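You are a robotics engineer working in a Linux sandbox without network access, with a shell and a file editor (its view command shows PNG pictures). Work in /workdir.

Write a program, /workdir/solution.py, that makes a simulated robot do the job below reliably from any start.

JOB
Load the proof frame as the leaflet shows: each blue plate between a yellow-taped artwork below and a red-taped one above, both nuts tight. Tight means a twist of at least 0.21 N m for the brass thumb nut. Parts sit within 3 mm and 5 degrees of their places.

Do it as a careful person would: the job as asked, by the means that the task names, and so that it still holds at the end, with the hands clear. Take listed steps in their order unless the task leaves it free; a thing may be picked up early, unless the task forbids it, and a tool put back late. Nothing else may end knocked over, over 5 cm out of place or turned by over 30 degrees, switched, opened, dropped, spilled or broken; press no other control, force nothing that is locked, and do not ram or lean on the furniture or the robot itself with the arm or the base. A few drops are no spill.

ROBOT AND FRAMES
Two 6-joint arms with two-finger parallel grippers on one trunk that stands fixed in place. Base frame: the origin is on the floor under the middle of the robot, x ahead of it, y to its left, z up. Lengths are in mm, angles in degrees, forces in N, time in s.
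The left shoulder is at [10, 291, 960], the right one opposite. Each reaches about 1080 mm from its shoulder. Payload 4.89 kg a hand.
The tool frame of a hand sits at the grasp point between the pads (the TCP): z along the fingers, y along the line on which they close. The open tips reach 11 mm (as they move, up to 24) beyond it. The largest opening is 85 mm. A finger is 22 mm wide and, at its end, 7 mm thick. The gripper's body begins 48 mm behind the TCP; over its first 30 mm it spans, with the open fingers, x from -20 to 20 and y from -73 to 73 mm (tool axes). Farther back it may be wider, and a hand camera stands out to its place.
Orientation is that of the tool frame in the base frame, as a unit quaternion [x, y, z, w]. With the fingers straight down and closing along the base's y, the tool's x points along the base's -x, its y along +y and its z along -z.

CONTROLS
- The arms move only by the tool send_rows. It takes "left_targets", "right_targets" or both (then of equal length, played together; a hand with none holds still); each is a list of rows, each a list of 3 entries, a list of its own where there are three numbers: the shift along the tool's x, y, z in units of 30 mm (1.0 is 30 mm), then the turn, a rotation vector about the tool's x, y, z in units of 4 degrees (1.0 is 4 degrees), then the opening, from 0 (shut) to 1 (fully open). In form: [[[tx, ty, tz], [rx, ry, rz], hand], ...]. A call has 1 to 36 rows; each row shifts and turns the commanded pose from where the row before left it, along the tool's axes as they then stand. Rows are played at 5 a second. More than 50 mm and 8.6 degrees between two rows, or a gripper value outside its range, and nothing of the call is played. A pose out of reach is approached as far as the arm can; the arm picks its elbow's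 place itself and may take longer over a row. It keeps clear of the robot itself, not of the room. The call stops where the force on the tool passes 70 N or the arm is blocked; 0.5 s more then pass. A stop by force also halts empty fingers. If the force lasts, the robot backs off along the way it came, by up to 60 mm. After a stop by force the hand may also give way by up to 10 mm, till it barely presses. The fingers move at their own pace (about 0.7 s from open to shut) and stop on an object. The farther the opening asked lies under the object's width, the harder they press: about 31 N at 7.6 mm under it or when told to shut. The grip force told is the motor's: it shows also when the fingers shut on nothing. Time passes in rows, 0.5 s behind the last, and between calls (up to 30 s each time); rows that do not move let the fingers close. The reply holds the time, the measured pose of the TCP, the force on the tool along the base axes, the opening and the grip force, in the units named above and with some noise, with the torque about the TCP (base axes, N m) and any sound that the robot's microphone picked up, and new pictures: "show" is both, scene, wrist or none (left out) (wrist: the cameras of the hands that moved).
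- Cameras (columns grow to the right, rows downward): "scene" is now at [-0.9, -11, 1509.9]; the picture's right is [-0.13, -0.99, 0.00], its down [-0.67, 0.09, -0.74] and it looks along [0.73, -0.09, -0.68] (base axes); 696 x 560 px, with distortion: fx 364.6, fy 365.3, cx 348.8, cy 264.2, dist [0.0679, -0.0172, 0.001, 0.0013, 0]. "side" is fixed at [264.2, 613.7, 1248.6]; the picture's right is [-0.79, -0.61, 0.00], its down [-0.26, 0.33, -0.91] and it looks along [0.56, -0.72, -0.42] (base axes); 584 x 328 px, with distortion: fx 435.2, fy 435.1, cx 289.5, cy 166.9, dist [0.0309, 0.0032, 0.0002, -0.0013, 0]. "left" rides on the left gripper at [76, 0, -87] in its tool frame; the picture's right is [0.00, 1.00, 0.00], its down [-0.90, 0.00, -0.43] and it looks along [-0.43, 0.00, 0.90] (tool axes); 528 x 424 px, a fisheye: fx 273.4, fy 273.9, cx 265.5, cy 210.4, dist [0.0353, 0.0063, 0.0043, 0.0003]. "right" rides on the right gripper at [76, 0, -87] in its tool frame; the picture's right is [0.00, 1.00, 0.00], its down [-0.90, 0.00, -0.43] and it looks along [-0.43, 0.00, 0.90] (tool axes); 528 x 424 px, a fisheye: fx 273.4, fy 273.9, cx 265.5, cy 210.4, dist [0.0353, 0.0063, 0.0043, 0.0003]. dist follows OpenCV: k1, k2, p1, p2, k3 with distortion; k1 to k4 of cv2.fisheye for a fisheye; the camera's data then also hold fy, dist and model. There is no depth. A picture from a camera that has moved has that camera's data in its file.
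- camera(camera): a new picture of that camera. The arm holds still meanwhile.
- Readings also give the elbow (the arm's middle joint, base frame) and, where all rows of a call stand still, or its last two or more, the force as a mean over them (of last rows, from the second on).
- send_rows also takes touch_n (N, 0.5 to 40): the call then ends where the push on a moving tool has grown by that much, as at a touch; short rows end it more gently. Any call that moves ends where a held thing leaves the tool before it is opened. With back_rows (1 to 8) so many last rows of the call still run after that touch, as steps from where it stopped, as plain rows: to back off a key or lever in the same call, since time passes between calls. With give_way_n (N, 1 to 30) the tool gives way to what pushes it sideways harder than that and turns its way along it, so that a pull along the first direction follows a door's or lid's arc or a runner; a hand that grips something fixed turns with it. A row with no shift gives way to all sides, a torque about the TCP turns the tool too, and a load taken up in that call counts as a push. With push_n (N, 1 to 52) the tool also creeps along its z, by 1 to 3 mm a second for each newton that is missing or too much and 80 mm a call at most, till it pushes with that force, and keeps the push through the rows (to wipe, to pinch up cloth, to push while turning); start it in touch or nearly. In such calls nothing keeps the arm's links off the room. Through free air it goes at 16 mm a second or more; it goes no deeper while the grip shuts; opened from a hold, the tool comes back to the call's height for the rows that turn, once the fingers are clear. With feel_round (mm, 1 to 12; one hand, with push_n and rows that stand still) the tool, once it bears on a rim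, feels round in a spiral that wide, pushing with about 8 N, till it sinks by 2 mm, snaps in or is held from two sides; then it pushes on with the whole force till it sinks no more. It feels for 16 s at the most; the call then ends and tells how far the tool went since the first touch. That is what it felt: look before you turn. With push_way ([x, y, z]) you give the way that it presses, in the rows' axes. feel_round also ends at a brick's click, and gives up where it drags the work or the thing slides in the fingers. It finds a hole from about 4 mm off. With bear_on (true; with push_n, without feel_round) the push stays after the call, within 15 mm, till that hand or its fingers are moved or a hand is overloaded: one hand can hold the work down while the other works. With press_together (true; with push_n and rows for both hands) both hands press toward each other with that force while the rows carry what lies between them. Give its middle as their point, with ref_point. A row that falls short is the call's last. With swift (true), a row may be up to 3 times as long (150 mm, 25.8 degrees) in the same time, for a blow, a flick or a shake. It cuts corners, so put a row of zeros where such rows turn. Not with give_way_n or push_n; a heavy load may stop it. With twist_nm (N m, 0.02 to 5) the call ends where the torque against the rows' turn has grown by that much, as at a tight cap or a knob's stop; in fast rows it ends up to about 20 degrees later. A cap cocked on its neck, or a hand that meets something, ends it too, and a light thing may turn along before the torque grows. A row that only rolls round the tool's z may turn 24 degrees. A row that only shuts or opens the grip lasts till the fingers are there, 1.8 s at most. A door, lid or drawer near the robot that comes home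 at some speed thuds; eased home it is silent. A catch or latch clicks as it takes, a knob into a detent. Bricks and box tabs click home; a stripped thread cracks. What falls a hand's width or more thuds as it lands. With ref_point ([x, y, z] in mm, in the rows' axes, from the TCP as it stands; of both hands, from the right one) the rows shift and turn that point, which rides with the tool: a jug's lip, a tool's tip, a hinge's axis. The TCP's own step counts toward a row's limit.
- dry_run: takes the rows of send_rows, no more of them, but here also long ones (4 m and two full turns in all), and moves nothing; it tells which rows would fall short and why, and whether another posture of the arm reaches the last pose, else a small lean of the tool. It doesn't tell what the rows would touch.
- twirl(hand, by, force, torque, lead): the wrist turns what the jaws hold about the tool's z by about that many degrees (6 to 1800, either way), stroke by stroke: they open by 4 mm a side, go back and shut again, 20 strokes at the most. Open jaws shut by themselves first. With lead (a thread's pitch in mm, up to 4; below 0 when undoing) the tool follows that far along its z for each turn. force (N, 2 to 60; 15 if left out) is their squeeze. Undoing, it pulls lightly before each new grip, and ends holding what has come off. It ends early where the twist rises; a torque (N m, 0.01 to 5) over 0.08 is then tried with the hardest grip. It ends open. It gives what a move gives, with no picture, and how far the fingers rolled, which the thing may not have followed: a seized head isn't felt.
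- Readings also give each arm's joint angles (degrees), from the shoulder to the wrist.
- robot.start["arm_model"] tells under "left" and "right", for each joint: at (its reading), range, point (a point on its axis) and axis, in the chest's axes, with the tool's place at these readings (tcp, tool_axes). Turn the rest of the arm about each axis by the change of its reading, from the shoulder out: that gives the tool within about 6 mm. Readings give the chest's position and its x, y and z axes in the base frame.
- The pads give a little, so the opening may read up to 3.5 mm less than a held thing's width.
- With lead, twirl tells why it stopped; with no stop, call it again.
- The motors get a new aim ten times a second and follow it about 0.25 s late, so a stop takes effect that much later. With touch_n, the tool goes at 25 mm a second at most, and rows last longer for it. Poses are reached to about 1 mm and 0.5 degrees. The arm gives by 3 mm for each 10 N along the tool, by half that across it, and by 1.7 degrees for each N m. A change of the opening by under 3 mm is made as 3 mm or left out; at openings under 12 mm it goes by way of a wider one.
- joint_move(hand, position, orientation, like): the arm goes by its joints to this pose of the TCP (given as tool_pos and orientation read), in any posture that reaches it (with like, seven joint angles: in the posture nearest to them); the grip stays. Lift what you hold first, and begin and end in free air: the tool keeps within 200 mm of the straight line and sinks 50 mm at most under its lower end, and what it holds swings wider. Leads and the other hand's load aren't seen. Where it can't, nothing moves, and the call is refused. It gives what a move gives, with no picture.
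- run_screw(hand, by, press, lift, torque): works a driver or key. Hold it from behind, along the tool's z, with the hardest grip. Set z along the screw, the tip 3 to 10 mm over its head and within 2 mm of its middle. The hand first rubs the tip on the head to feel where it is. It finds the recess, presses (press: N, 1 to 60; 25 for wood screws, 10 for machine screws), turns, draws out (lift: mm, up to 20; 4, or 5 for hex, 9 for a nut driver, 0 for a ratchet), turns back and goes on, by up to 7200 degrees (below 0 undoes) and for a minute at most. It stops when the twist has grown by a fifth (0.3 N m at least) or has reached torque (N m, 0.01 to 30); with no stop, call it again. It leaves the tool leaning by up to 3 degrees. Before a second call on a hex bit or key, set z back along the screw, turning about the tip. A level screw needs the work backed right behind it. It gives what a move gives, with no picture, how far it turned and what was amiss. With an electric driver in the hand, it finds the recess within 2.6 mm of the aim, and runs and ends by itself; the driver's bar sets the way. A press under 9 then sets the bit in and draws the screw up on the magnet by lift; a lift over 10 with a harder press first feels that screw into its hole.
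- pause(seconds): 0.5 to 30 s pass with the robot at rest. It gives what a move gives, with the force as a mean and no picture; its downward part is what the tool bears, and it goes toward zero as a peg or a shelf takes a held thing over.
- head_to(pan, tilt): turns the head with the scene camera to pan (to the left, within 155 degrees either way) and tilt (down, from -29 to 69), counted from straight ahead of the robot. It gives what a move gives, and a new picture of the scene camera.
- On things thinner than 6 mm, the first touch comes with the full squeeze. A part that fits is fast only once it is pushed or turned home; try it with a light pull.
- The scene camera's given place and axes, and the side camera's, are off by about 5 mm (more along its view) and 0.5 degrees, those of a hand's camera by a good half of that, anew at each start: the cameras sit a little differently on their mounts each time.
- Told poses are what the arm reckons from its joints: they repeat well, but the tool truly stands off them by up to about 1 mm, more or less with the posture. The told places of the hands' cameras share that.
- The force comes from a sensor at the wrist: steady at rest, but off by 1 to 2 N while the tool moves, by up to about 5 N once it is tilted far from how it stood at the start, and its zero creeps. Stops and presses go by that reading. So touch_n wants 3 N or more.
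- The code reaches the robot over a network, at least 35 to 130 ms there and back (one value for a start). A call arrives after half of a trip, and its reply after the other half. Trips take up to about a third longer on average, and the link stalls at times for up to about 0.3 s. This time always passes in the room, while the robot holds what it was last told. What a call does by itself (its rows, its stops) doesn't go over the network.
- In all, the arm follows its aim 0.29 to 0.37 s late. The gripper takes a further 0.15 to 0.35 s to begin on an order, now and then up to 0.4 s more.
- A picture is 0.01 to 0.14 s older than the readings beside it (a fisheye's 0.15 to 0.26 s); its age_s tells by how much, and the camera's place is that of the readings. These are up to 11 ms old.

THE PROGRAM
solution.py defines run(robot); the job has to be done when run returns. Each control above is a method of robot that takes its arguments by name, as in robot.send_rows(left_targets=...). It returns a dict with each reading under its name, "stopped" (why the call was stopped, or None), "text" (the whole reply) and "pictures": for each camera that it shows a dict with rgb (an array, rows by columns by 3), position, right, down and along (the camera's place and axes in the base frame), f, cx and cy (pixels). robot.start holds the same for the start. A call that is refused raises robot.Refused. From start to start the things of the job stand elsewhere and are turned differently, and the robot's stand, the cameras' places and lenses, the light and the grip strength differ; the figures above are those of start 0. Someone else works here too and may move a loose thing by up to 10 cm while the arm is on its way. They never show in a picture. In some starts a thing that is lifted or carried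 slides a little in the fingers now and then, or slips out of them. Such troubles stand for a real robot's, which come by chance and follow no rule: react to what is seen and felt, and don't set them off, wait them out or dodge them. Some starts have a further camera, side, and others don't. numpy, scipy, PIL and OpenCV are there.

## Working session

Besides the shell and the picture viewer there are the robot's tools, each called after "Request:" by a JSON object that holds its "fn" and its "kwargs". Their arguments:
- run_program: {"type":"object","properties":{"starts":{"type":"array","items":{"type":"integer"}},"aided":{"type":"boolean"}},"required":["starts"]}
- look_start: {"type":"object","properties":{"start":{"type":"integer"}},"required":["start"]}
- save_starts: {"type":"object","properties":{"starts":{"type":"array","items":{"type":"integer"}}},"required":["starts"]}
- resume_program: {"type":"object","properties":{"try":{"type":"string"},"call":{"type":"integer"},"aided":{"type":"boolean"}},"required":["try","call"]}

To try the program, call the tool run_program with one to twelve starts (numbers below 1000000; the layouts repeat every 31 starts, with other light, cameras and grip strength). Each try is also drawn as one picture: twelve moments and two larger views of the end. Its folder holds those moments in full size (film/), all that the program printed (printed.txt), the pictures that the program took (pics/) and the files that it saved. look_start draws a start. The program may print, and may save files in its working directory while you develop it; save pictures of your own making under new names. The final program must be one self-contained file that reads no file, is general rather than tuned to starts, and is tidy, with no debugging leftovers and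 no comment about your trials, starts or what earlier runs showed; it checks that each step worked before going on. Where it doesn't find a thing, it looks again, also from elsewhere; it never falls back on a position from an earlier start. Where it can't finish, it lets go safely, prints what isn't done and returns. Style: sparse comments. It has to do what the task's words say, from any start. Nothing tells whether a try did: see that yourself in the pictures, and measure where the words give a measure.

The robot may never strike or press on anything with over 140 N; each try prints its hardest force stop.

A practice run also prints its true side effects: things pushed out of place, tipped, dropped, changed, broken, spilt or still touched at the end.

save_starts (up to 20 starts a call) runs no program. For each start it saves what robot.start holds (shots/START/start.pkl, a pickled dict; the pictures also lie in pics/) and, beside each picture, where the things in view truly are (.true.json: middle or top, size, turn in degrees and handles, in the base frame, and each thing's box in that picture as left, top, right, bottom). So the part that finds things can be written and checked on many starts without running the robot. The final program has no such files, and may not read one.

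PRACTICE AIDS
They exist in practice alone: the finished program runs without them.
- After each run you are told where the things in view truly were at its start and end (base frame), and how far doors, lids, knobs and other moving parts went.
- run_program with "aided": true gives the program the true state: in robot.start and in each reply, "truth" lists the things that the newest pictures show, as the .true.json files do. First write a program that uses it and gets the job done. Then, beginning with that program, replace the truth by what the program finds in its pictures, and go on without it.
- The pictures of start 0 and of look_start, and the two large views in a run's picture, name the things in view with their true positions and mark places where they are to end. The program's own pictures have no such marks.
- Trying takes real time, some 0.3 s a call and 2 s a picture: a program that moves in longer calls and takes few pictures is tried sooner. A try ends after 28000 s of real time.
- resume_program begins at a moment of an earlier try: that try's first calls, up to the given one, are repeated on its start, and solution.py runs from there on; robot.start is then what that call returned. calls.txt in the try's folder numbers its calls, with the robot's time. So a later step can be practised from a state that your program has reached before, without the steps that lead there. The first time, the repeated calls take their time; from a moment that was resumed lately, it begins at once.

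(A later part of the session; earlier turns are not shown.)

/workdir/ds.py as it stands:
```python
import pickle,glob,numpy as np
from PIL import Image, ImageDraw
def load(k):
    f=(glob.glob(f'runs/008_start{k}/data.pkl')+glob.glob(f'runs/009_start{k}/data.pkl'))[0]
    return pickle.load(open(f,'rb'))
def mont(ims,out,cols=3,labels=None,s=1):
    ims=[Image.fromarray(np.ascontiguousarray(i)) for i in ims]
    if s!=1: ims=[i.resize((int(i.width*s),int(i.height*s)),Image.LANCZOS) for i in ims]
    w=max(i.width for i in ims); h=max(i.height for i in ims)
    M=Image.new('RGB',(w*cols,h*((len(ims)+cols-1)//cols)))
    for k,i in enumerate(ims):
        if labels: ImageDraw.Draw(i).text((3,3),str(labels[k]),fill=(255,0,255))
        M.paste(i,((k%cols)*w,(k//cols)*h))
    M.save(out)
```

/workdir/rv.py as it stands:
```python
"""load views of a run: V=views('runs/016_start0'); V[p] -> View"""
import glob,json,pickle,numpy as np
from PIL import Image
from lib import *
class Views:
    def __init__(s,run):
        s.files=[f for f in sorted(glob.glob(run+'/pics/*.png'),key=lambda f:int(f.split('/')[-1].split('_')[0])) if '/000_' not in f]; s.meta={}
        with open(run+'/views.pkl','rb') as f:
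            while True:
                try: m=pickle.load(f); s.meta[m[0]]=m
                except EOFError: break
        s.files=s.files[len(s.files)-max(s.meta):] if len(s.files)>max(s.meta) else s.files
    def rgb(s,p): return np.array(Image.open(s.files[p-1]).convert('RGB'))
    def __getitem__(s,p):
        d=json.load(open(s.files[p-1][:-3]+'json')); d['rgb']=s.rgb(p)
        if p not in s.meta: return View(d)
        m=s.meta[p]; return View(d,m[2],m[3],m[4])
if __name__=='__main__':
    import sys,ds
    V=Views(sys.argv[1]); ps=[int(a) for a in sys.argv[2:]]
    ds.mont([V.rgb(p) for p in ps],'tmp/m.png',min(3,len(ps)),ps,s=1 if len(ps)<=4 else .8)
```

```bash
cd /workdir && cat src/f_bench.py src/c_round.py
```

```text
# ---------------------------------------------------------------- getting round the bench

PARKED = {'left': hand_pose((450, 500, 1000)), 'right': hand_pose((340, -330, 860))}
CRUISE = 85.
COUNT = {'meter': 1, 'nut': 2, 'yellow': 2, 'blue': 2, 'red': 2}


def fallen(kind):
    """The heights and rolls at which a flat part may lie after a fall."""
    rests = [(height, 0) for height in (8, 25, 42, 55)] + [(0, roll) for roll in (-55, -30, 30, 55)]
    return [] if kind in ROUND else rests + [(8, 180)] * (kind in ARTWORKS)


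def best_find(finds, good, name):
    """The best pose that a series of looks finds. The series ends with the first good fit."""
    best, most = None, 0
    for found in finds:
        best, most = max([(best, most)] + found, key=lambda f: f[1])
        if most > good:
            break
    if best is None:
        raise Trouble(f'{name} is not in sight')
    return best


class Bench:
    """What stands on the bench, and how the arms move and look above it."""

    def __init__(self, robot):
        self.robot = robot
        self.arms = {hand: Arm(robot, hand) for hand in HANDS}
        self.arm = self.arms['right']
        self.base = self.holder = None
        self.fixtures, self.loose, self.seated, self.tight = [], [], [], []
        self.lookouts, self.tried, self.failed = [], [], []
        self.margin = MARGIN
        self.stage = self.wanted = self.last_seen = None
        self.wall = self.front = -np.inf

    def placed(self):
        return [Thing(kind, self.base.T @ seat) for kind, seat in self.seated]

    def things(self):
        return [self.base] + self.fixtures + self.loose + self.placed()

    def in_hand(self):
        return [Thing(self.arm.held.kind, self.arm.carried())] if self.arm.held else []

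    def hands(self):
        return sorted(HANDS, key=lambda hand: hand != self.arm.hand)

    def nearest_hand(self, p):
        return max(HANDS, key=lambda hand: spare_reach(hand, hand_pose(p)) + 60 * (hand == self.arm.hand))

    def within_reach(self, T):
        T = shifted(T, [0, max(0, self.wall - 3 - wrist_of(T)[1]), 0])
        while spare_reach(self.arm.hand, T) < 1:
            back = (SHOULDER[self.arm.hand] - wrist_of(T)) * [1, 1, 0]
            T = shifted(T, 2 * back / norm(back))
        return T

    def follow(self, *goals, **options):
        """Moves along a route, bent inward where it leaves the arm's reach."""
        step = 30. if self.arm.held else 45.
        self.arm.move(*map(self.within_reach, self.arm.path(goals, step - 4, 7.)), step=step, **options)

    def relief(self, *without):
        things = [thing for thing in self.things() if thing not in without and thing.kind not in without]
        return Relief(things, self.arm.level, self.front, self.margin)

    def floor(self, kind):
        """What a fallen round part may rest on. It rolls under loose sheets."""
        things = [self.base] + [thing for thing in self.fixtures + self.placed() if thing.kind not in (kind, 'leaflet')]
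        return Relief(things, self.arm.level)

    def at_height(self, T, height):
        """T with the lowest point of the hand and its load at this height above the bench."""
        return raised(T, self.arm.level + height - self.arm.lowest(T))

    def headroom(self, route):
        """How high to travel along a route: a load is carried no higher than it has to be."""
        if not self.arm.held:
            return CRUISE
        relief, points = self.relief(), self.arm.points()
        clearance = 26 if self.arm.held.kind == 'lid' else 14
        return min(CRUISE, clearance + max(relief.lift_to_clear(apply(self.at_height(T, 0), points))
                                           for T in self.arm.path(route, 12, 4)))

    def travel(self, goal, opening=None):
        """Up, across above everything on the way, and gently down to the goal."""
        arm, route = self.arm, [goal]
        if arm.held and abs(yaw_and_lean(goal)[0] - yaw_and_lean(arm.aim)[0]) > 45:
            spot = goal[:3, 3] - (50, 0, 0)
            route = [pose(spot, arm.aim[:3, :3]), pose(spot, goal[:3, :3]), goal]
        elif arm.held and arm.held.kind in LAYERS and arm.aim[0, 3] > goal[0, 3] + 20:
            route = [pose((goal[0, 3], *arm.aim[1:3, 3]), arm.aim[:3, :3]), goal]
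        if arm.held and not arm.holds_flat():
            route = arm.path(route, 1000, 19)
        height = self.headroom(route)
        start, *route = (max(T, self.at_height(T, height), key=lambda T: T[2, 3]) for T in [arm.aim] + route)
        if start[2, 3] > arm.aim[2, 3] + 2:
            self.follow(start)
        if opening is not None:
            arm.asked = opening
        if route[-1][2, 3] > goal[2, 3] + 2:
            self.follow(*route)
            self.follow(goal, rest=2, touch_n=6)
        else:
            self.follow(*route, rest=2)

    def use(self, hand):
        if hand != self.arm.hand:
            self.travel(PARKED[self.arm.hand], 85)
            self.arm = self.arms[hand]
            self.relevel()
        return self.arm

    def relevel(self):
        """Each arm reckons the bench's height a little differently."""
        rise = self.arm.level - self.base.T[2, 3]
        for thing in [self.base] + self.fixtures + self.loose:
            thing.T = raised(thing.T, rise)

    def look_from(self, p, yaw=0., lean=(0, 0), most_lean=20):
        """A picture with the hand at p, leaning or staying short if that is too far."""
        back = (SHOULDER[self.arm.hand] - p)[:2]
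        for extra in range(0, most_lean + 1, 5):
            T = hand_pose(p, yaw, lean + extra * back / norm(back))
            if spare_reach(self.arm.hand, T) > 3:
                break
        self.travel(T, None if self.arm.held else 85)
        return hide(self.arm.look(), self.in_hand())

    def sight_base(self):
        """The frame's base as the head camera sees it."""
        views = (View(self.robot.head_to(pan=pan, tilt=tilt)['pictures']['scene'])
                 for pan, tilt in ((-12, 42), (-30, 42), (8, 42), (-12, 30)))
        finds = (find(view, 'base', BENCH, (820, -100), (250, 500), 3, .35, 3.) for view in views)
        return Thing('base', best_find(finds, .55, 'the frame'))

    def calibrate(self):
        """Measures the hand camera's mount and the bench's height on the frame's base."""
        arm, side = self.arm, SIDE[self.arm.hand]
        for attempt in range(3):
            shots = [((-25, 10, 190), 0, 0), ((-25, 170, 190), 0, 0), ((0, 95, 115), -90, 0), ((0, 95, 115), 0, -20),
                     ((0, 95, 115), 90, 0)]
            views = [self.look_from(self.base.T[:3, 3] + (x - 20 * attempt, y * side, z), yaw, (lean, 0))
                     for (x, y, z), yaw, lean in shots]
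            for T, _ in find(views[0], 'base', BENCH, self.base.T[:2, 3], 40 + 50 * attempt, 2, .4, 3.)[:1]:
                mount, T, share = calibrate(views, arm.mount, T, OUTLINE['base'])
                if share > .7 - .1 * attempt:
                    arm.mount, arm.level = mount, T[2, 3]
                    self.relevel()
                    self.base.T = T
                    self.lookouts += [(arm.hand, view) for view in views[:2]]
                    return
        raise Trouble(f'the {arm.hand} camera does not make out the frame')

    def fit_base(self, views, T, reaches=(4, 2)):
        over = [Thing(kind, T @ seat) for kind, seat in self.seated] + self.in_hand() + self.known('lid')
        views = [hide(view, over) for view in views]
        return fit(views, T, OUTLINE['base'], (0, 1, 5), reaches, (1, 1, 1, .3, .3, .3), .12)

    def check_base(self, views):
        """Keeps the pose of the base up to date. False if it does not show where it was."""
        T, share = self.fit_base(views, self.base.T)
        if share > .5:
            self.base.T = T
        return share > .5

    def base_in(self, view):
        """The poses at which a picture may show the base. Its long edges also fit a little way off."""
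        last = self.base.T
        fits = [self.fit_base([view], last)]
        for T, _ in find(view, 'base', self.arm.level, last[:2, 3], 130, 4, .25, 3.):
            T = T @ flat(0, 0, 0, 180 * (T[:3, 0] @ last[:3, 0] < 0))
            fits += [self.fit_base([view], T @ pose((x, 0, 0)), (8, 4, 2)) for x in (-12, 0, 12)]
        return [(T, share) for T, share in fits if share > .5]

    def find_base(self):
        offsets = (-25, 0, 200), (-60, 80 * SIDE[self.arm.hand], 260), (-110, 0, 150)
        finds = (self.base_in(self.look_from(self.base.T[:3, 3] + offset)) for offset in offsets)
        self.base.T = best_find(finds, .75, 'the frame')

    def scan(self, view, lost=None):
        """Brings the list of loose parts up to date with a picture from high above. A lost one may lie in any way."""
        centre = view.T[:2, 3] + 110 * view.T[:2, 2] / norm(view.T[:2, 2])
        for kind, count in (COUNT | {'lid': 1} if lost == 'lid' else COUNT).items():
            places = [thing.T for thing in self.placed() if thing.kind == kind]
            if len(places) == count:
                continue
            rests = [(0, 0)] if kind in ROUND else [(8, 0)] if kind != lost else fallen(kind)
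            least = .74 if kind in LAYERS else .62
            highest = STUD_TOP + 5 if kind == lost else DECK + 14
            found = [T for T, _ in find(view, kind, self.arm.level, centre, (230, 300), 4, least, rests=rests)
                     if all(apart(T, place) > 25 for place in places) and share_in_view(view, kind, T) > .75
                     and -8 < underside(Thing(kind, T)) - self.arm.level < highest]
            for thing in self.known(kind):
                gone = share_in_view(view, kind, thing.T) == 1 and refit([view], kind, thing.T)[1] < .3
                if gone or any(apart(T, thing.T) < 25 or count == 1 for T in found):
                    self.loose.remove(thing)
            self.loose += [Thing(kind, T) for T in found[:count]]

    def known(self, kind):
        return [thing for thing in self.loose if thing.kind == kind]

    def sockets(self):
        return [self.holder.T @ pose((x, 0, 0)) for x in SOCKETS]

    def in_holder(self, thing):
        return thing.kind == 'pin' and any(norm((T - thing.T)[:3, 3]) < 3 for T in self.sockets())

    def find_near_base(self, kind, height, offset, extent, good):
        """The pose of the lid or of the holder, at a height above the bench and about this offset from the base."""
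        p = self.base.T[:3, 3]
        views = (hide(self.look_from(p + place), [self.base])
                 for place in ((0, 0, 190), (-60, 50, 230), (30, -40, 170), (-90, 90, 150)))
        finds = (find(view, kind, self.arm.level + height, p[:2] + offset, extent, 4, good - .2) for view in views)
        return best_find(finds, good, f'the {NAME[kind]}')

    def check_holder(self, view):
        """Keeps the poses of the holder and of the pins in it up to date."""
        T, share = refit([view], 'holder', self.holder.T)
        if share < .7:
            found = self.find_near_base('holder', 0, (0, 0), 260, .75)
            T = T if apart(T, found) < 2.5 else found
        for pin in [pin for pin in self.loose if self.in_holder(pin)]:
            pin.T = T @ inverse(self.holder.T) @ pin.T
        self.holder.T = T

    def look_round(self, thing):
        """Measures a round part that may lie in any way. False if it is not there."""
        middle = middle_of(thing)
        above = np.r_[middle[:2], max(middle[2] + 60, self.arm.level + 78)]
        views = [self.look_from(above + offset, most_lean=30) for offset in ((20, -60, 0), (20, 60, 0), (65, 0, 0))]
        standing_pin = thing.kind == 'pin' and tilt_of(thing.T) < 1
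        guesses = self.floor(thing.kind).guesses(thing.kind, middle[:2], 5 if standing_pin else 14)
        T, share = locate(views, thing.kind, guesses[guesses[:, 1, 2] == 1] if standing_pin else guesses)
        if share < (.25 if thing.kind != 'pin' else .02 if standing_pin else .07):
            return False
        thing.T = T
        return True

    def on_rails(self, views, T):
        """The lid's pose if it lies level on rails."""
        return fit(views, flat(*T[:2, 3], self.arm.level + RAIL_TOP, yaw_of(T)), OUTLINE['lid'])[0]

    def survey_middle(self):
        """Finds the lid on its stand and the holder of the pins."""
        view = self.look_from(self.base.T[:3, 3] + (0, 0, 190))
        self.scan(view)
        lid = self.on_rails([view], self.find_near_base('lid', RAIL_TOP, (120, 0), (90, 140), .72))
        self.holder = Thing('holder', self.find_near_base('holder', 0, (0, 0), 260, .75))
        stand = flat(*lid[:2, 3], self.arm.level, yaw_of(lid) + 180 * (lid[0, 1] < 0))
        self.fixtures += [self.holder, Thing('stand', stand), Thing('leaflet', stand @ LEAFLET_BEHIND_STAND)]
        self.loose += [Thing('lid', lid)] + [Thing('pin', T) for T in self.sockets()]
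        self.wall = stand[1, 3] - 265

    def survey_side(self):
        """Finds the sheets and their rack on the side of the arm in use."""
        side, racks = SIDE[self.arm.hand], []
        for x, y, z in ((-70, 270, 250), (30, 300, 230), (-30, 220, 200)):
            view = self.look_from(self.base.T[:3, 3] + (x, y * side, z), most_lean=5)
            self.lookouts.append((self.arm.hand, view))
            self.scan(view)
            sheets = [thing for thing in self.loose
                      if thing.kind in LAYERS and (thing.T - self.base.T)[1, 3] * side > 150]
            if sheets:
                centre = self.base.T[0, 3], np.median([thing.T[1, 3] for thing in sheets])
                opaque = [self.base] + self.known('blue')
                racks.append(find_rack(hide(view, opaque), self.arm.level, centre, 0))
            if len(sheets) >= 3 and len(racks) >= 2:
                break
        T, share = max(racks, key=lambda f: f[1], default=(None, 0))
        if share > .15:
            self.fixtures.append(Thing('rack', T))

    def find_front(self):
        """Measures where the bench's front edge is."""
        edge = line((0, 90, 0), (0, -90, 0), BRIGHT)
        for y in (-140, 0, 140):
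            T = flat(self.holder.T[0, 3] - 80, self.holder.T[1, 3] + y, self.arm.level)
            view = self.look_from(T[:3, 3] + (130, 0, 150))
            T, share = fit([view], T, edge, (0,), (30, 12, 4, 2))
            if share > .8:
                self.front = T[0, 3]
                return
        raise Trouble("the bench's edge is not in sight")

    def survey(self):
        for hand in HANDS:
            self.arm = self.arms[hand]
            self.travel(PARKED[hand], 85)
        self.base = self.sight_base()
        self.wall = self.base.T[1, 3] - 228
        self.calibrate()
        self.survey_middle()
        self.survey_side()
        self.use('left')
        self.calibrate()
        self.survey_side()

    def count_pins(self):
        """Looks which sockets of the holder have a pin."""
        self.use(self.nearest_hand(self.holder.T[:3, 3]))
        view = self.look_from(self.holder.T[:3, 3] + (10, 0, 130))
        self.check_holder(view)
        self.loose = [thing for thing in self.loose if not self.in_holder(thing)]
        self.loose += [Thing('pin', T) for T in self.sockets() if is_filled(view, raised(T, 12))]

    def pick_out(self, kind, pictures):
        """Looks for a tumbled round part in pairs of pictures from the survey and from now."""
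        others = [thing for thing in self.things() if thing.kind in ROUND + ('leaflet',)]
        if kind == 'pin':
            others += [Thing('pin', T) for T in self.sockets()]
            sights = [(hide(view, others, 5), changes(before, view, self.arm.level)) for before, view in pictures]
        else:
            sheets = [thing for thing in self.loose if thing.kind in LAYERS]
            views = [hide(view, others + sheets) for _, view in pictures]
            sights = [(view, tint(view, kind)) for view in views]
        guesses = self.floor(kind).guesses(kind, self.base.T[:2, 3] - (20, 0), (200, 440), 2.5)
        for thing in others:
            guesses = guesses[norm(guesses[:, 0, :2] - thing.T[:2, 3]) > 10]
        guesses = likeliest(sights, kind, guesses)
        for guess in sorted(guesses, key=lambda guess: sum(norm(guess[0] - p) < 12 for p in self.tried))[:3]:
            self.tried.append(guess[0])
            thing = Thing(kind, round_pose(kind, *guess))
            self.use(self.nearest_hand(guess[0] + 70 * UP))
            if self.look_round(thing):
                self.loose.append(thing)
                return

    def sweep(self, kind):
        """Looks for a part that has gone missing, from all the places of the survey."""
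        count, pictures = len(self.known(kind)), []
        if kind == 'pin':
            self.count_pins()
        hands = self.hands()
        for hand, before in sorted(self.lookouts, key=lambda lookout: hands.index(lookout[0])):
            if len(self.known(kind)) > count:
                return
            self.use(hand)
            self.travel(before.tool, 85)
            view = self.arm.look()
            pictures.append((before, view))
            self.scan(view, kind)
        if kind in ROUND and len(self.known(kind)) <= count:
            self.pick_out(kind, pictures)
        for x, side in itertools.product((50, -90), (1, -1)):
            if kind not in ROUND and len(self.known(kind)) <= count:
                p = self.base.T[:3, 3] + (x, 150 * side, 190)
                self.use(self.nearest_hand(p))
                self.scan(self.look_from(p, -90 * side), kind)
        if len(self.known(kind)) <= count:
            raise Trouble(f'a {NAME[kind]} is nowhere in sight')


# ---------------------------------------------------------------- round parts in any attitude

# A contour is drawn about the part's axis, with the camera toward y, and has the brighter or warmer side on its left.
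# Each row holds a corner (3), the weight of the stroke that ends there, and the range of the cosine between
# the axis and the way to the camera in which that stroke shows.

def stroke(corners, weight=1., shows=(-1, 1), step=6.):
    corners = np.array(corners, float)
    legs = [np.linspace(a, b, 2 + int(norm(b - a) / step))[1:] for a, b in zip(corners, corners[1:])]
    points = np.vstack([corners[0]] + legs)
    rows = np.hstack([points, np.tile([weight, *shows], (len(points), 1))])
    rows[0, 3] = 0
    return rows


def either_way(corners, weight=1.):
    """Steel may be darker or brighter than what is behind it."""
    return np.vstack([stroke(corners, weight), stroke(corners[::-1], weight)])


def arc(r, z, start, end):
    angles = np.radians(np.linspace(start, end, 3 + int(r * abs(end - start) / 300)))
    return [(r * np.cos(a), r * np.sin(a), z) for a in angles]


def drum(r, z0, z1):
    return stroke(arc(r, z0, 0, 180) + arc(r, z1, 180, 360) + [(r, 0, z0)])


CONTOUR = {
    'pin': np.vstack([either_way(arc(3.8, .3, 0, 180), 2),
                      either_way([(-3.8, 0, 29)] + arc(1.7, 34, 180, 360) + [(3.8, 0, 29)], 2)]
                     + [either_way([(x, 0, z0), (x, 0, z1)], weight)
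                        for x in (-3.8, 3.8) for z0, z1, weight in ((-9, -3.1, -1), (0, 29, 1), (34, 39.9, -1))]
                     + [stroke([(x, 0, 15 + 10 * x), (x, 0, 15 - 10 * x)], shows=(-.6, .6)) for x in (-1.3, 1.3)]),
    'nut': np.vstack([drum(14.1, 5.2, 15),
                      stroke([(6.2, 0, 4)] + arc(6.2, 0, 0, 180) + [(-6.2, 0, 4)], shows=(-.45, .45)),
                      stroke(arc(4.1, 15, 360, 0), 2, (.4, 1)), stroke(arc(4.1, 0, 360, 0), 2, (-1, -.4))]),
    'meter': np.vstack([drum(15.75, .5, 20.2), stroke(arc(10.8, 21.2, 360, 0), shows=(.3, 1))]),
}


def middle_of(thing):
    return apply(thing.T, (0, 0, SIZE[thing.kind][2] / 2))


def round_pose(kind, middle, axis):
    """The pose of a round part, with y level. It is set straight if it nearly stands or lies."""
    heading, tilt = np.degrees([np.arctan2(axis[1], axis[0]), np.arccos(np.clip(axis[2], -1, 1))])
    if abs(wrap(4 * tilt)) < 4 * 6:
        tilt = 90 * round(tilt / 90)
    return pose(middle, turn([0, 0, heading]) @ turn([0, tilt, 0])) @ pose((0, 0, -SIZE[kind][2] / 2))


def edge_maps(view, kind):
    """For each of 16 directions, how well an edge of the part runs through each pixel."""
    image = cv2.GaussianBlur(view.rgb @ np.float32(BRIGHT if kind == 'pin' else WARM), (0, 0), .7)
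    gx, gy = (cv2.Sobel(image, -1, *d) / 8 for d in ((1, 0), (0, 1)))
    size = np.hypot(gx, gy) + 1e-9
    v, u = np.indices(size.shape, np.float32)
    beside = [cv2.remap(size, u + s * gx / size, v + s * gy / size, cv2.INTER_LINEAR) for s in (-1, 1)]
    strength = (size >= np.maximum(*beside)) * size ** 2 / (size ** 2 + .012 ** 2)
    facing = [np.maximum(gx * math.sin(a) - gy * math.cos(a), 0) / size for a in np.arange(16) * np.pi / 8]
    return np.array([(2.5 * cv2.GaussianBlur(strength * f ** 8, (0, 0), 1) - .15) * view.mask for f in facing])


def agreement(view, maps, kind, guesses):
    """For each guess (the part's middle and axis): the length of contour that is on edges, and the whole length."""
    rows = CONTOUR[kind]
    middles, axes = np.moveaxis(np.float32((guesses - [view.T[:3, 3], (0, 0, 0)]) @ view.T[:3, :3]), 1, 0)
    distance = norm(middles)[:, None]
    cosine = -(middles * axes).sum(1, keepdims=True) / distance
    sign = np.sign(cosine)
    y = -(middles / distance + cosine * axes) * sign + np.float32(1e-4)
    y /= norm(y)[:, None]
    corners = np.float32(rows[:, :3] - (0, 0, SIZE[kind][2] / 2))
    uv = view.pixels(middles[:, None] + corners @ np.stack([np.cross(y, axes), y, axes], 1))
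    steps = np.diff(uv, axis=1) * sign[..., None]
    direction = np.rint(np.arctan2(steps[..., 1], steps[..., 0]) * (8 / np.pi)).astype(int) % 16
    weight = norm(steps) * distance / view.f[0] * rows[1:, 3] * ((cosine >= rows[1:, 4]) & (cosine <= rows[1:, 5]))
    match = maps[(direction, *view.cells((uv[:, 1:] + uv[:, :-1]) / 2))]
    return (weight * match).sum(1), np.maximum(weight, 0).sum(1)


def distinct(guesses, scores, count, gap):
    """The best guesses that differ from each other."""
    chosen, scores = [], scores.copy()
    while len(chosen) < count and np.isfinite(scores).any():
        chosen.append(guesses[scores.argmax()])
        scores[norm(guesses[:, 0] - chosen[-1][0]) + 10 * norm(guesses[:, 1] - chosen[-1][1]) < gap] = -np.inf
    return np.array(chosen)


def locate(views, kind, guesses):
    """Improves the best of many guesses at a round part. Returns its pose and how well that fits."""
    sights = [(view, edge_maps(view, kind)) for view in views]

    def match(guesses):
        parts = np.array_split(guesses, 1 + len(guesses) // 5000)
        return sum(np.hstack([agreement(*sight, kind, part) for part in parts]) for sight in sights)

    guesses = distinct(guesses, match(guesses)[0], 20, 8)
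    guesses = np.vstack([guesses, guesses[np.abs(guesses[:, 1, 2]) < .9] * [[1], [-1]]])
    random = np.random.default_rng(0)
    for spread in np.geomspace(2.5, .25, 12):
        steps = random.normal(size=(len(guesses), 150, 2, 3)) * [[spread], [spread / 18]]
        if kind == 'pin':
            # A pin's faint edges tell too little of its height, so it stays on what it rests on.
            steps[:, :, 0, 2], steps[:, :, 1] = 0, steps[:, :, 1, :1] * np.cross(UP, guesses[:, None, 1])
        steps[:, 0] = 0
        trials = guesses[:, None] + steps
        trials[:, :, 1] /= norm(trials[:, :, 1])[..., None]
        best = match(trials.reshape(-1, 2, 3))[0].reshape(len(guesses), -1).argmax(1)
        guesses = trials[np.arange(len(guesses)), best]
    scores, lengths = match(guesses)
    best = scores.argmax()
    return round_pose(kind, *guesses[best]), scores[best] / lengths[best]


def tint(view, kind):
    """How much each pixel looks like brass, or like the orange meter."""
    r, g, b = np.moveaxis(cv2.GaussianBlur(view.rgb, (0, 0), 1), -1, 0)
    likeness = np.clip((r - b - .06) / .12, 0, 1) * ((g - b > .55 * (r - b)) == (kind == 'nut')) * view.mask
    return cv2.GaussianBlur(cv2.morphologyEx(likeness, cv2.MORPH_CLOSE, np.ones((21, 21))), (0, 0), 3)


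def changes(before, after, level):
    """How much each pixel differs between two pictures from the same place, leaving out warm-coloured things."""
    bench = np.c_[after.T[:2, 3] + np.mgrid[0:201:50, -150:151:50].reshape(2, -1).T, np.full(35, level)]
    warp = cv2.findHomography(before.project(bench), after.project(bench))[0]
    pair = cv2.warpPerspective(before.rgb, warp, before.mask.shape[::-1], borderMode=cv2.BORDER_REPLICATE), after.rgb
    old, new = (np.log(cv2.GaussianBlur(rgb, (0, 0), .7) + .15) for rgb in pair)
    new -= cv2.medianBlur(np.clip((new - old) * 200 + 128, 0, 255).astype(np.uint8), 31) / np.float32(200) - .64
    cross = cv2.getStructuringElement(cv2.MORPH_CROSS, (3, 3))
    excess = np.maximum(new - cv2.dilate(old, cross), cv2.erode(old, cross) - new).mean(2)
    warm = ndimage.binary_dilation(np.maximum(*(rgb @ WARM for rgb in pair)) > .1, iterations=7)
    return np.clip(excess / .15, 0, 1) * ~warm


def likeliest(sights, kind, guesses):
    """The guesses that best fill a patch in the images of several views."""
    _, width, height = SIZE[kind]
    inside = [(s * height, t * width) for s in np.linspace(-.42, .42, 7) for t in (-.3, 0, .3)]
    around = ([(s * height, t * (width / 2 + 7)) for s in (-.4, 0, .4) for t in (-1, 1)]
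              + [(s * (height / 2 + 8), t * width) for s in (-1, 1) for t in (-.3, .3)])

    def mean(spots):
        total, count = 0, 0
        for view, image in sights:
            side = np.cross(guesses[:, 1], guesses[:, 0] - view.T[:3, 3]) + 1e-9
            axes = np.stack([guesses[:, 1], side / norm(side)[:, None]], 1)
            cells = view.cells(view.project(guesses[:, :1] + np.array(spots) @ axes))
            total, count = total + (image * view.mask)[cells].mean(1), count + view.mask[cells].mean(1)
        return total / np.maximum(count, 2)

    guesses = guesses[np.argsort(-mean([(0, 0)]))[:30000]]
    scores = mean(inside) - mean(around) + .05 * guesses[:, 1, 2].round()
    return distinct(guesses, np.where(scores > .15, scores, -np.inf), 6, 35)


def is_filled(view, T):
    """Whether a pin stands in the dark hole whose mouth is at T. It hides the hole's bright far rim."""
    x, y, _ = T[:3, 3] - view.T[:3, 3]
    T = flat(*T[:3, 3], np.degrees(np.arctan2(y, x)))
    inside = np.vstack([circle(0, 0, 0, r, DARK, count=n)[:, :3] for r, n in ((1.2, 6), (2.8, 12))])
    hole, _ = view.colours(apply(T, inside))
    rim, _ = view.colours(apply(T, circle(0, 0, 0, 5.5, DARK, count=9, span=(-40, 50))[:, :3]))
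    return np.median(hole) > .56 * np.percentile(rim, 25)
```

```bash
cd /workdir && cat tmp/last.py; python tmp/last.py 065_start170:54 065_start170:55 065_start170:69 065_start170:70 065_start170:71 065_start170:77 065_start170:78 065_start170:79 065_start170:80; grep -n "TEXT" runs/065_start170/log.txt | cut -c1-200
```

```text
import sys; sys.path.insert(0,'.')
from rv import *
import ds,re
ims=[];lab=[]
for a in sys.argv[1:]:
    run,p=a.split(':'); V=Views('runs/'+run); ims.append(V.rgb(int(p))); lab.append(a)
ds.mont(ims,'tmp/m.png',min(3,len(ims)),lab,s=1 if len(ims)<=6 else .8)
155:[183 p54 383s]     TEXT ['heard: thud, thud']
```

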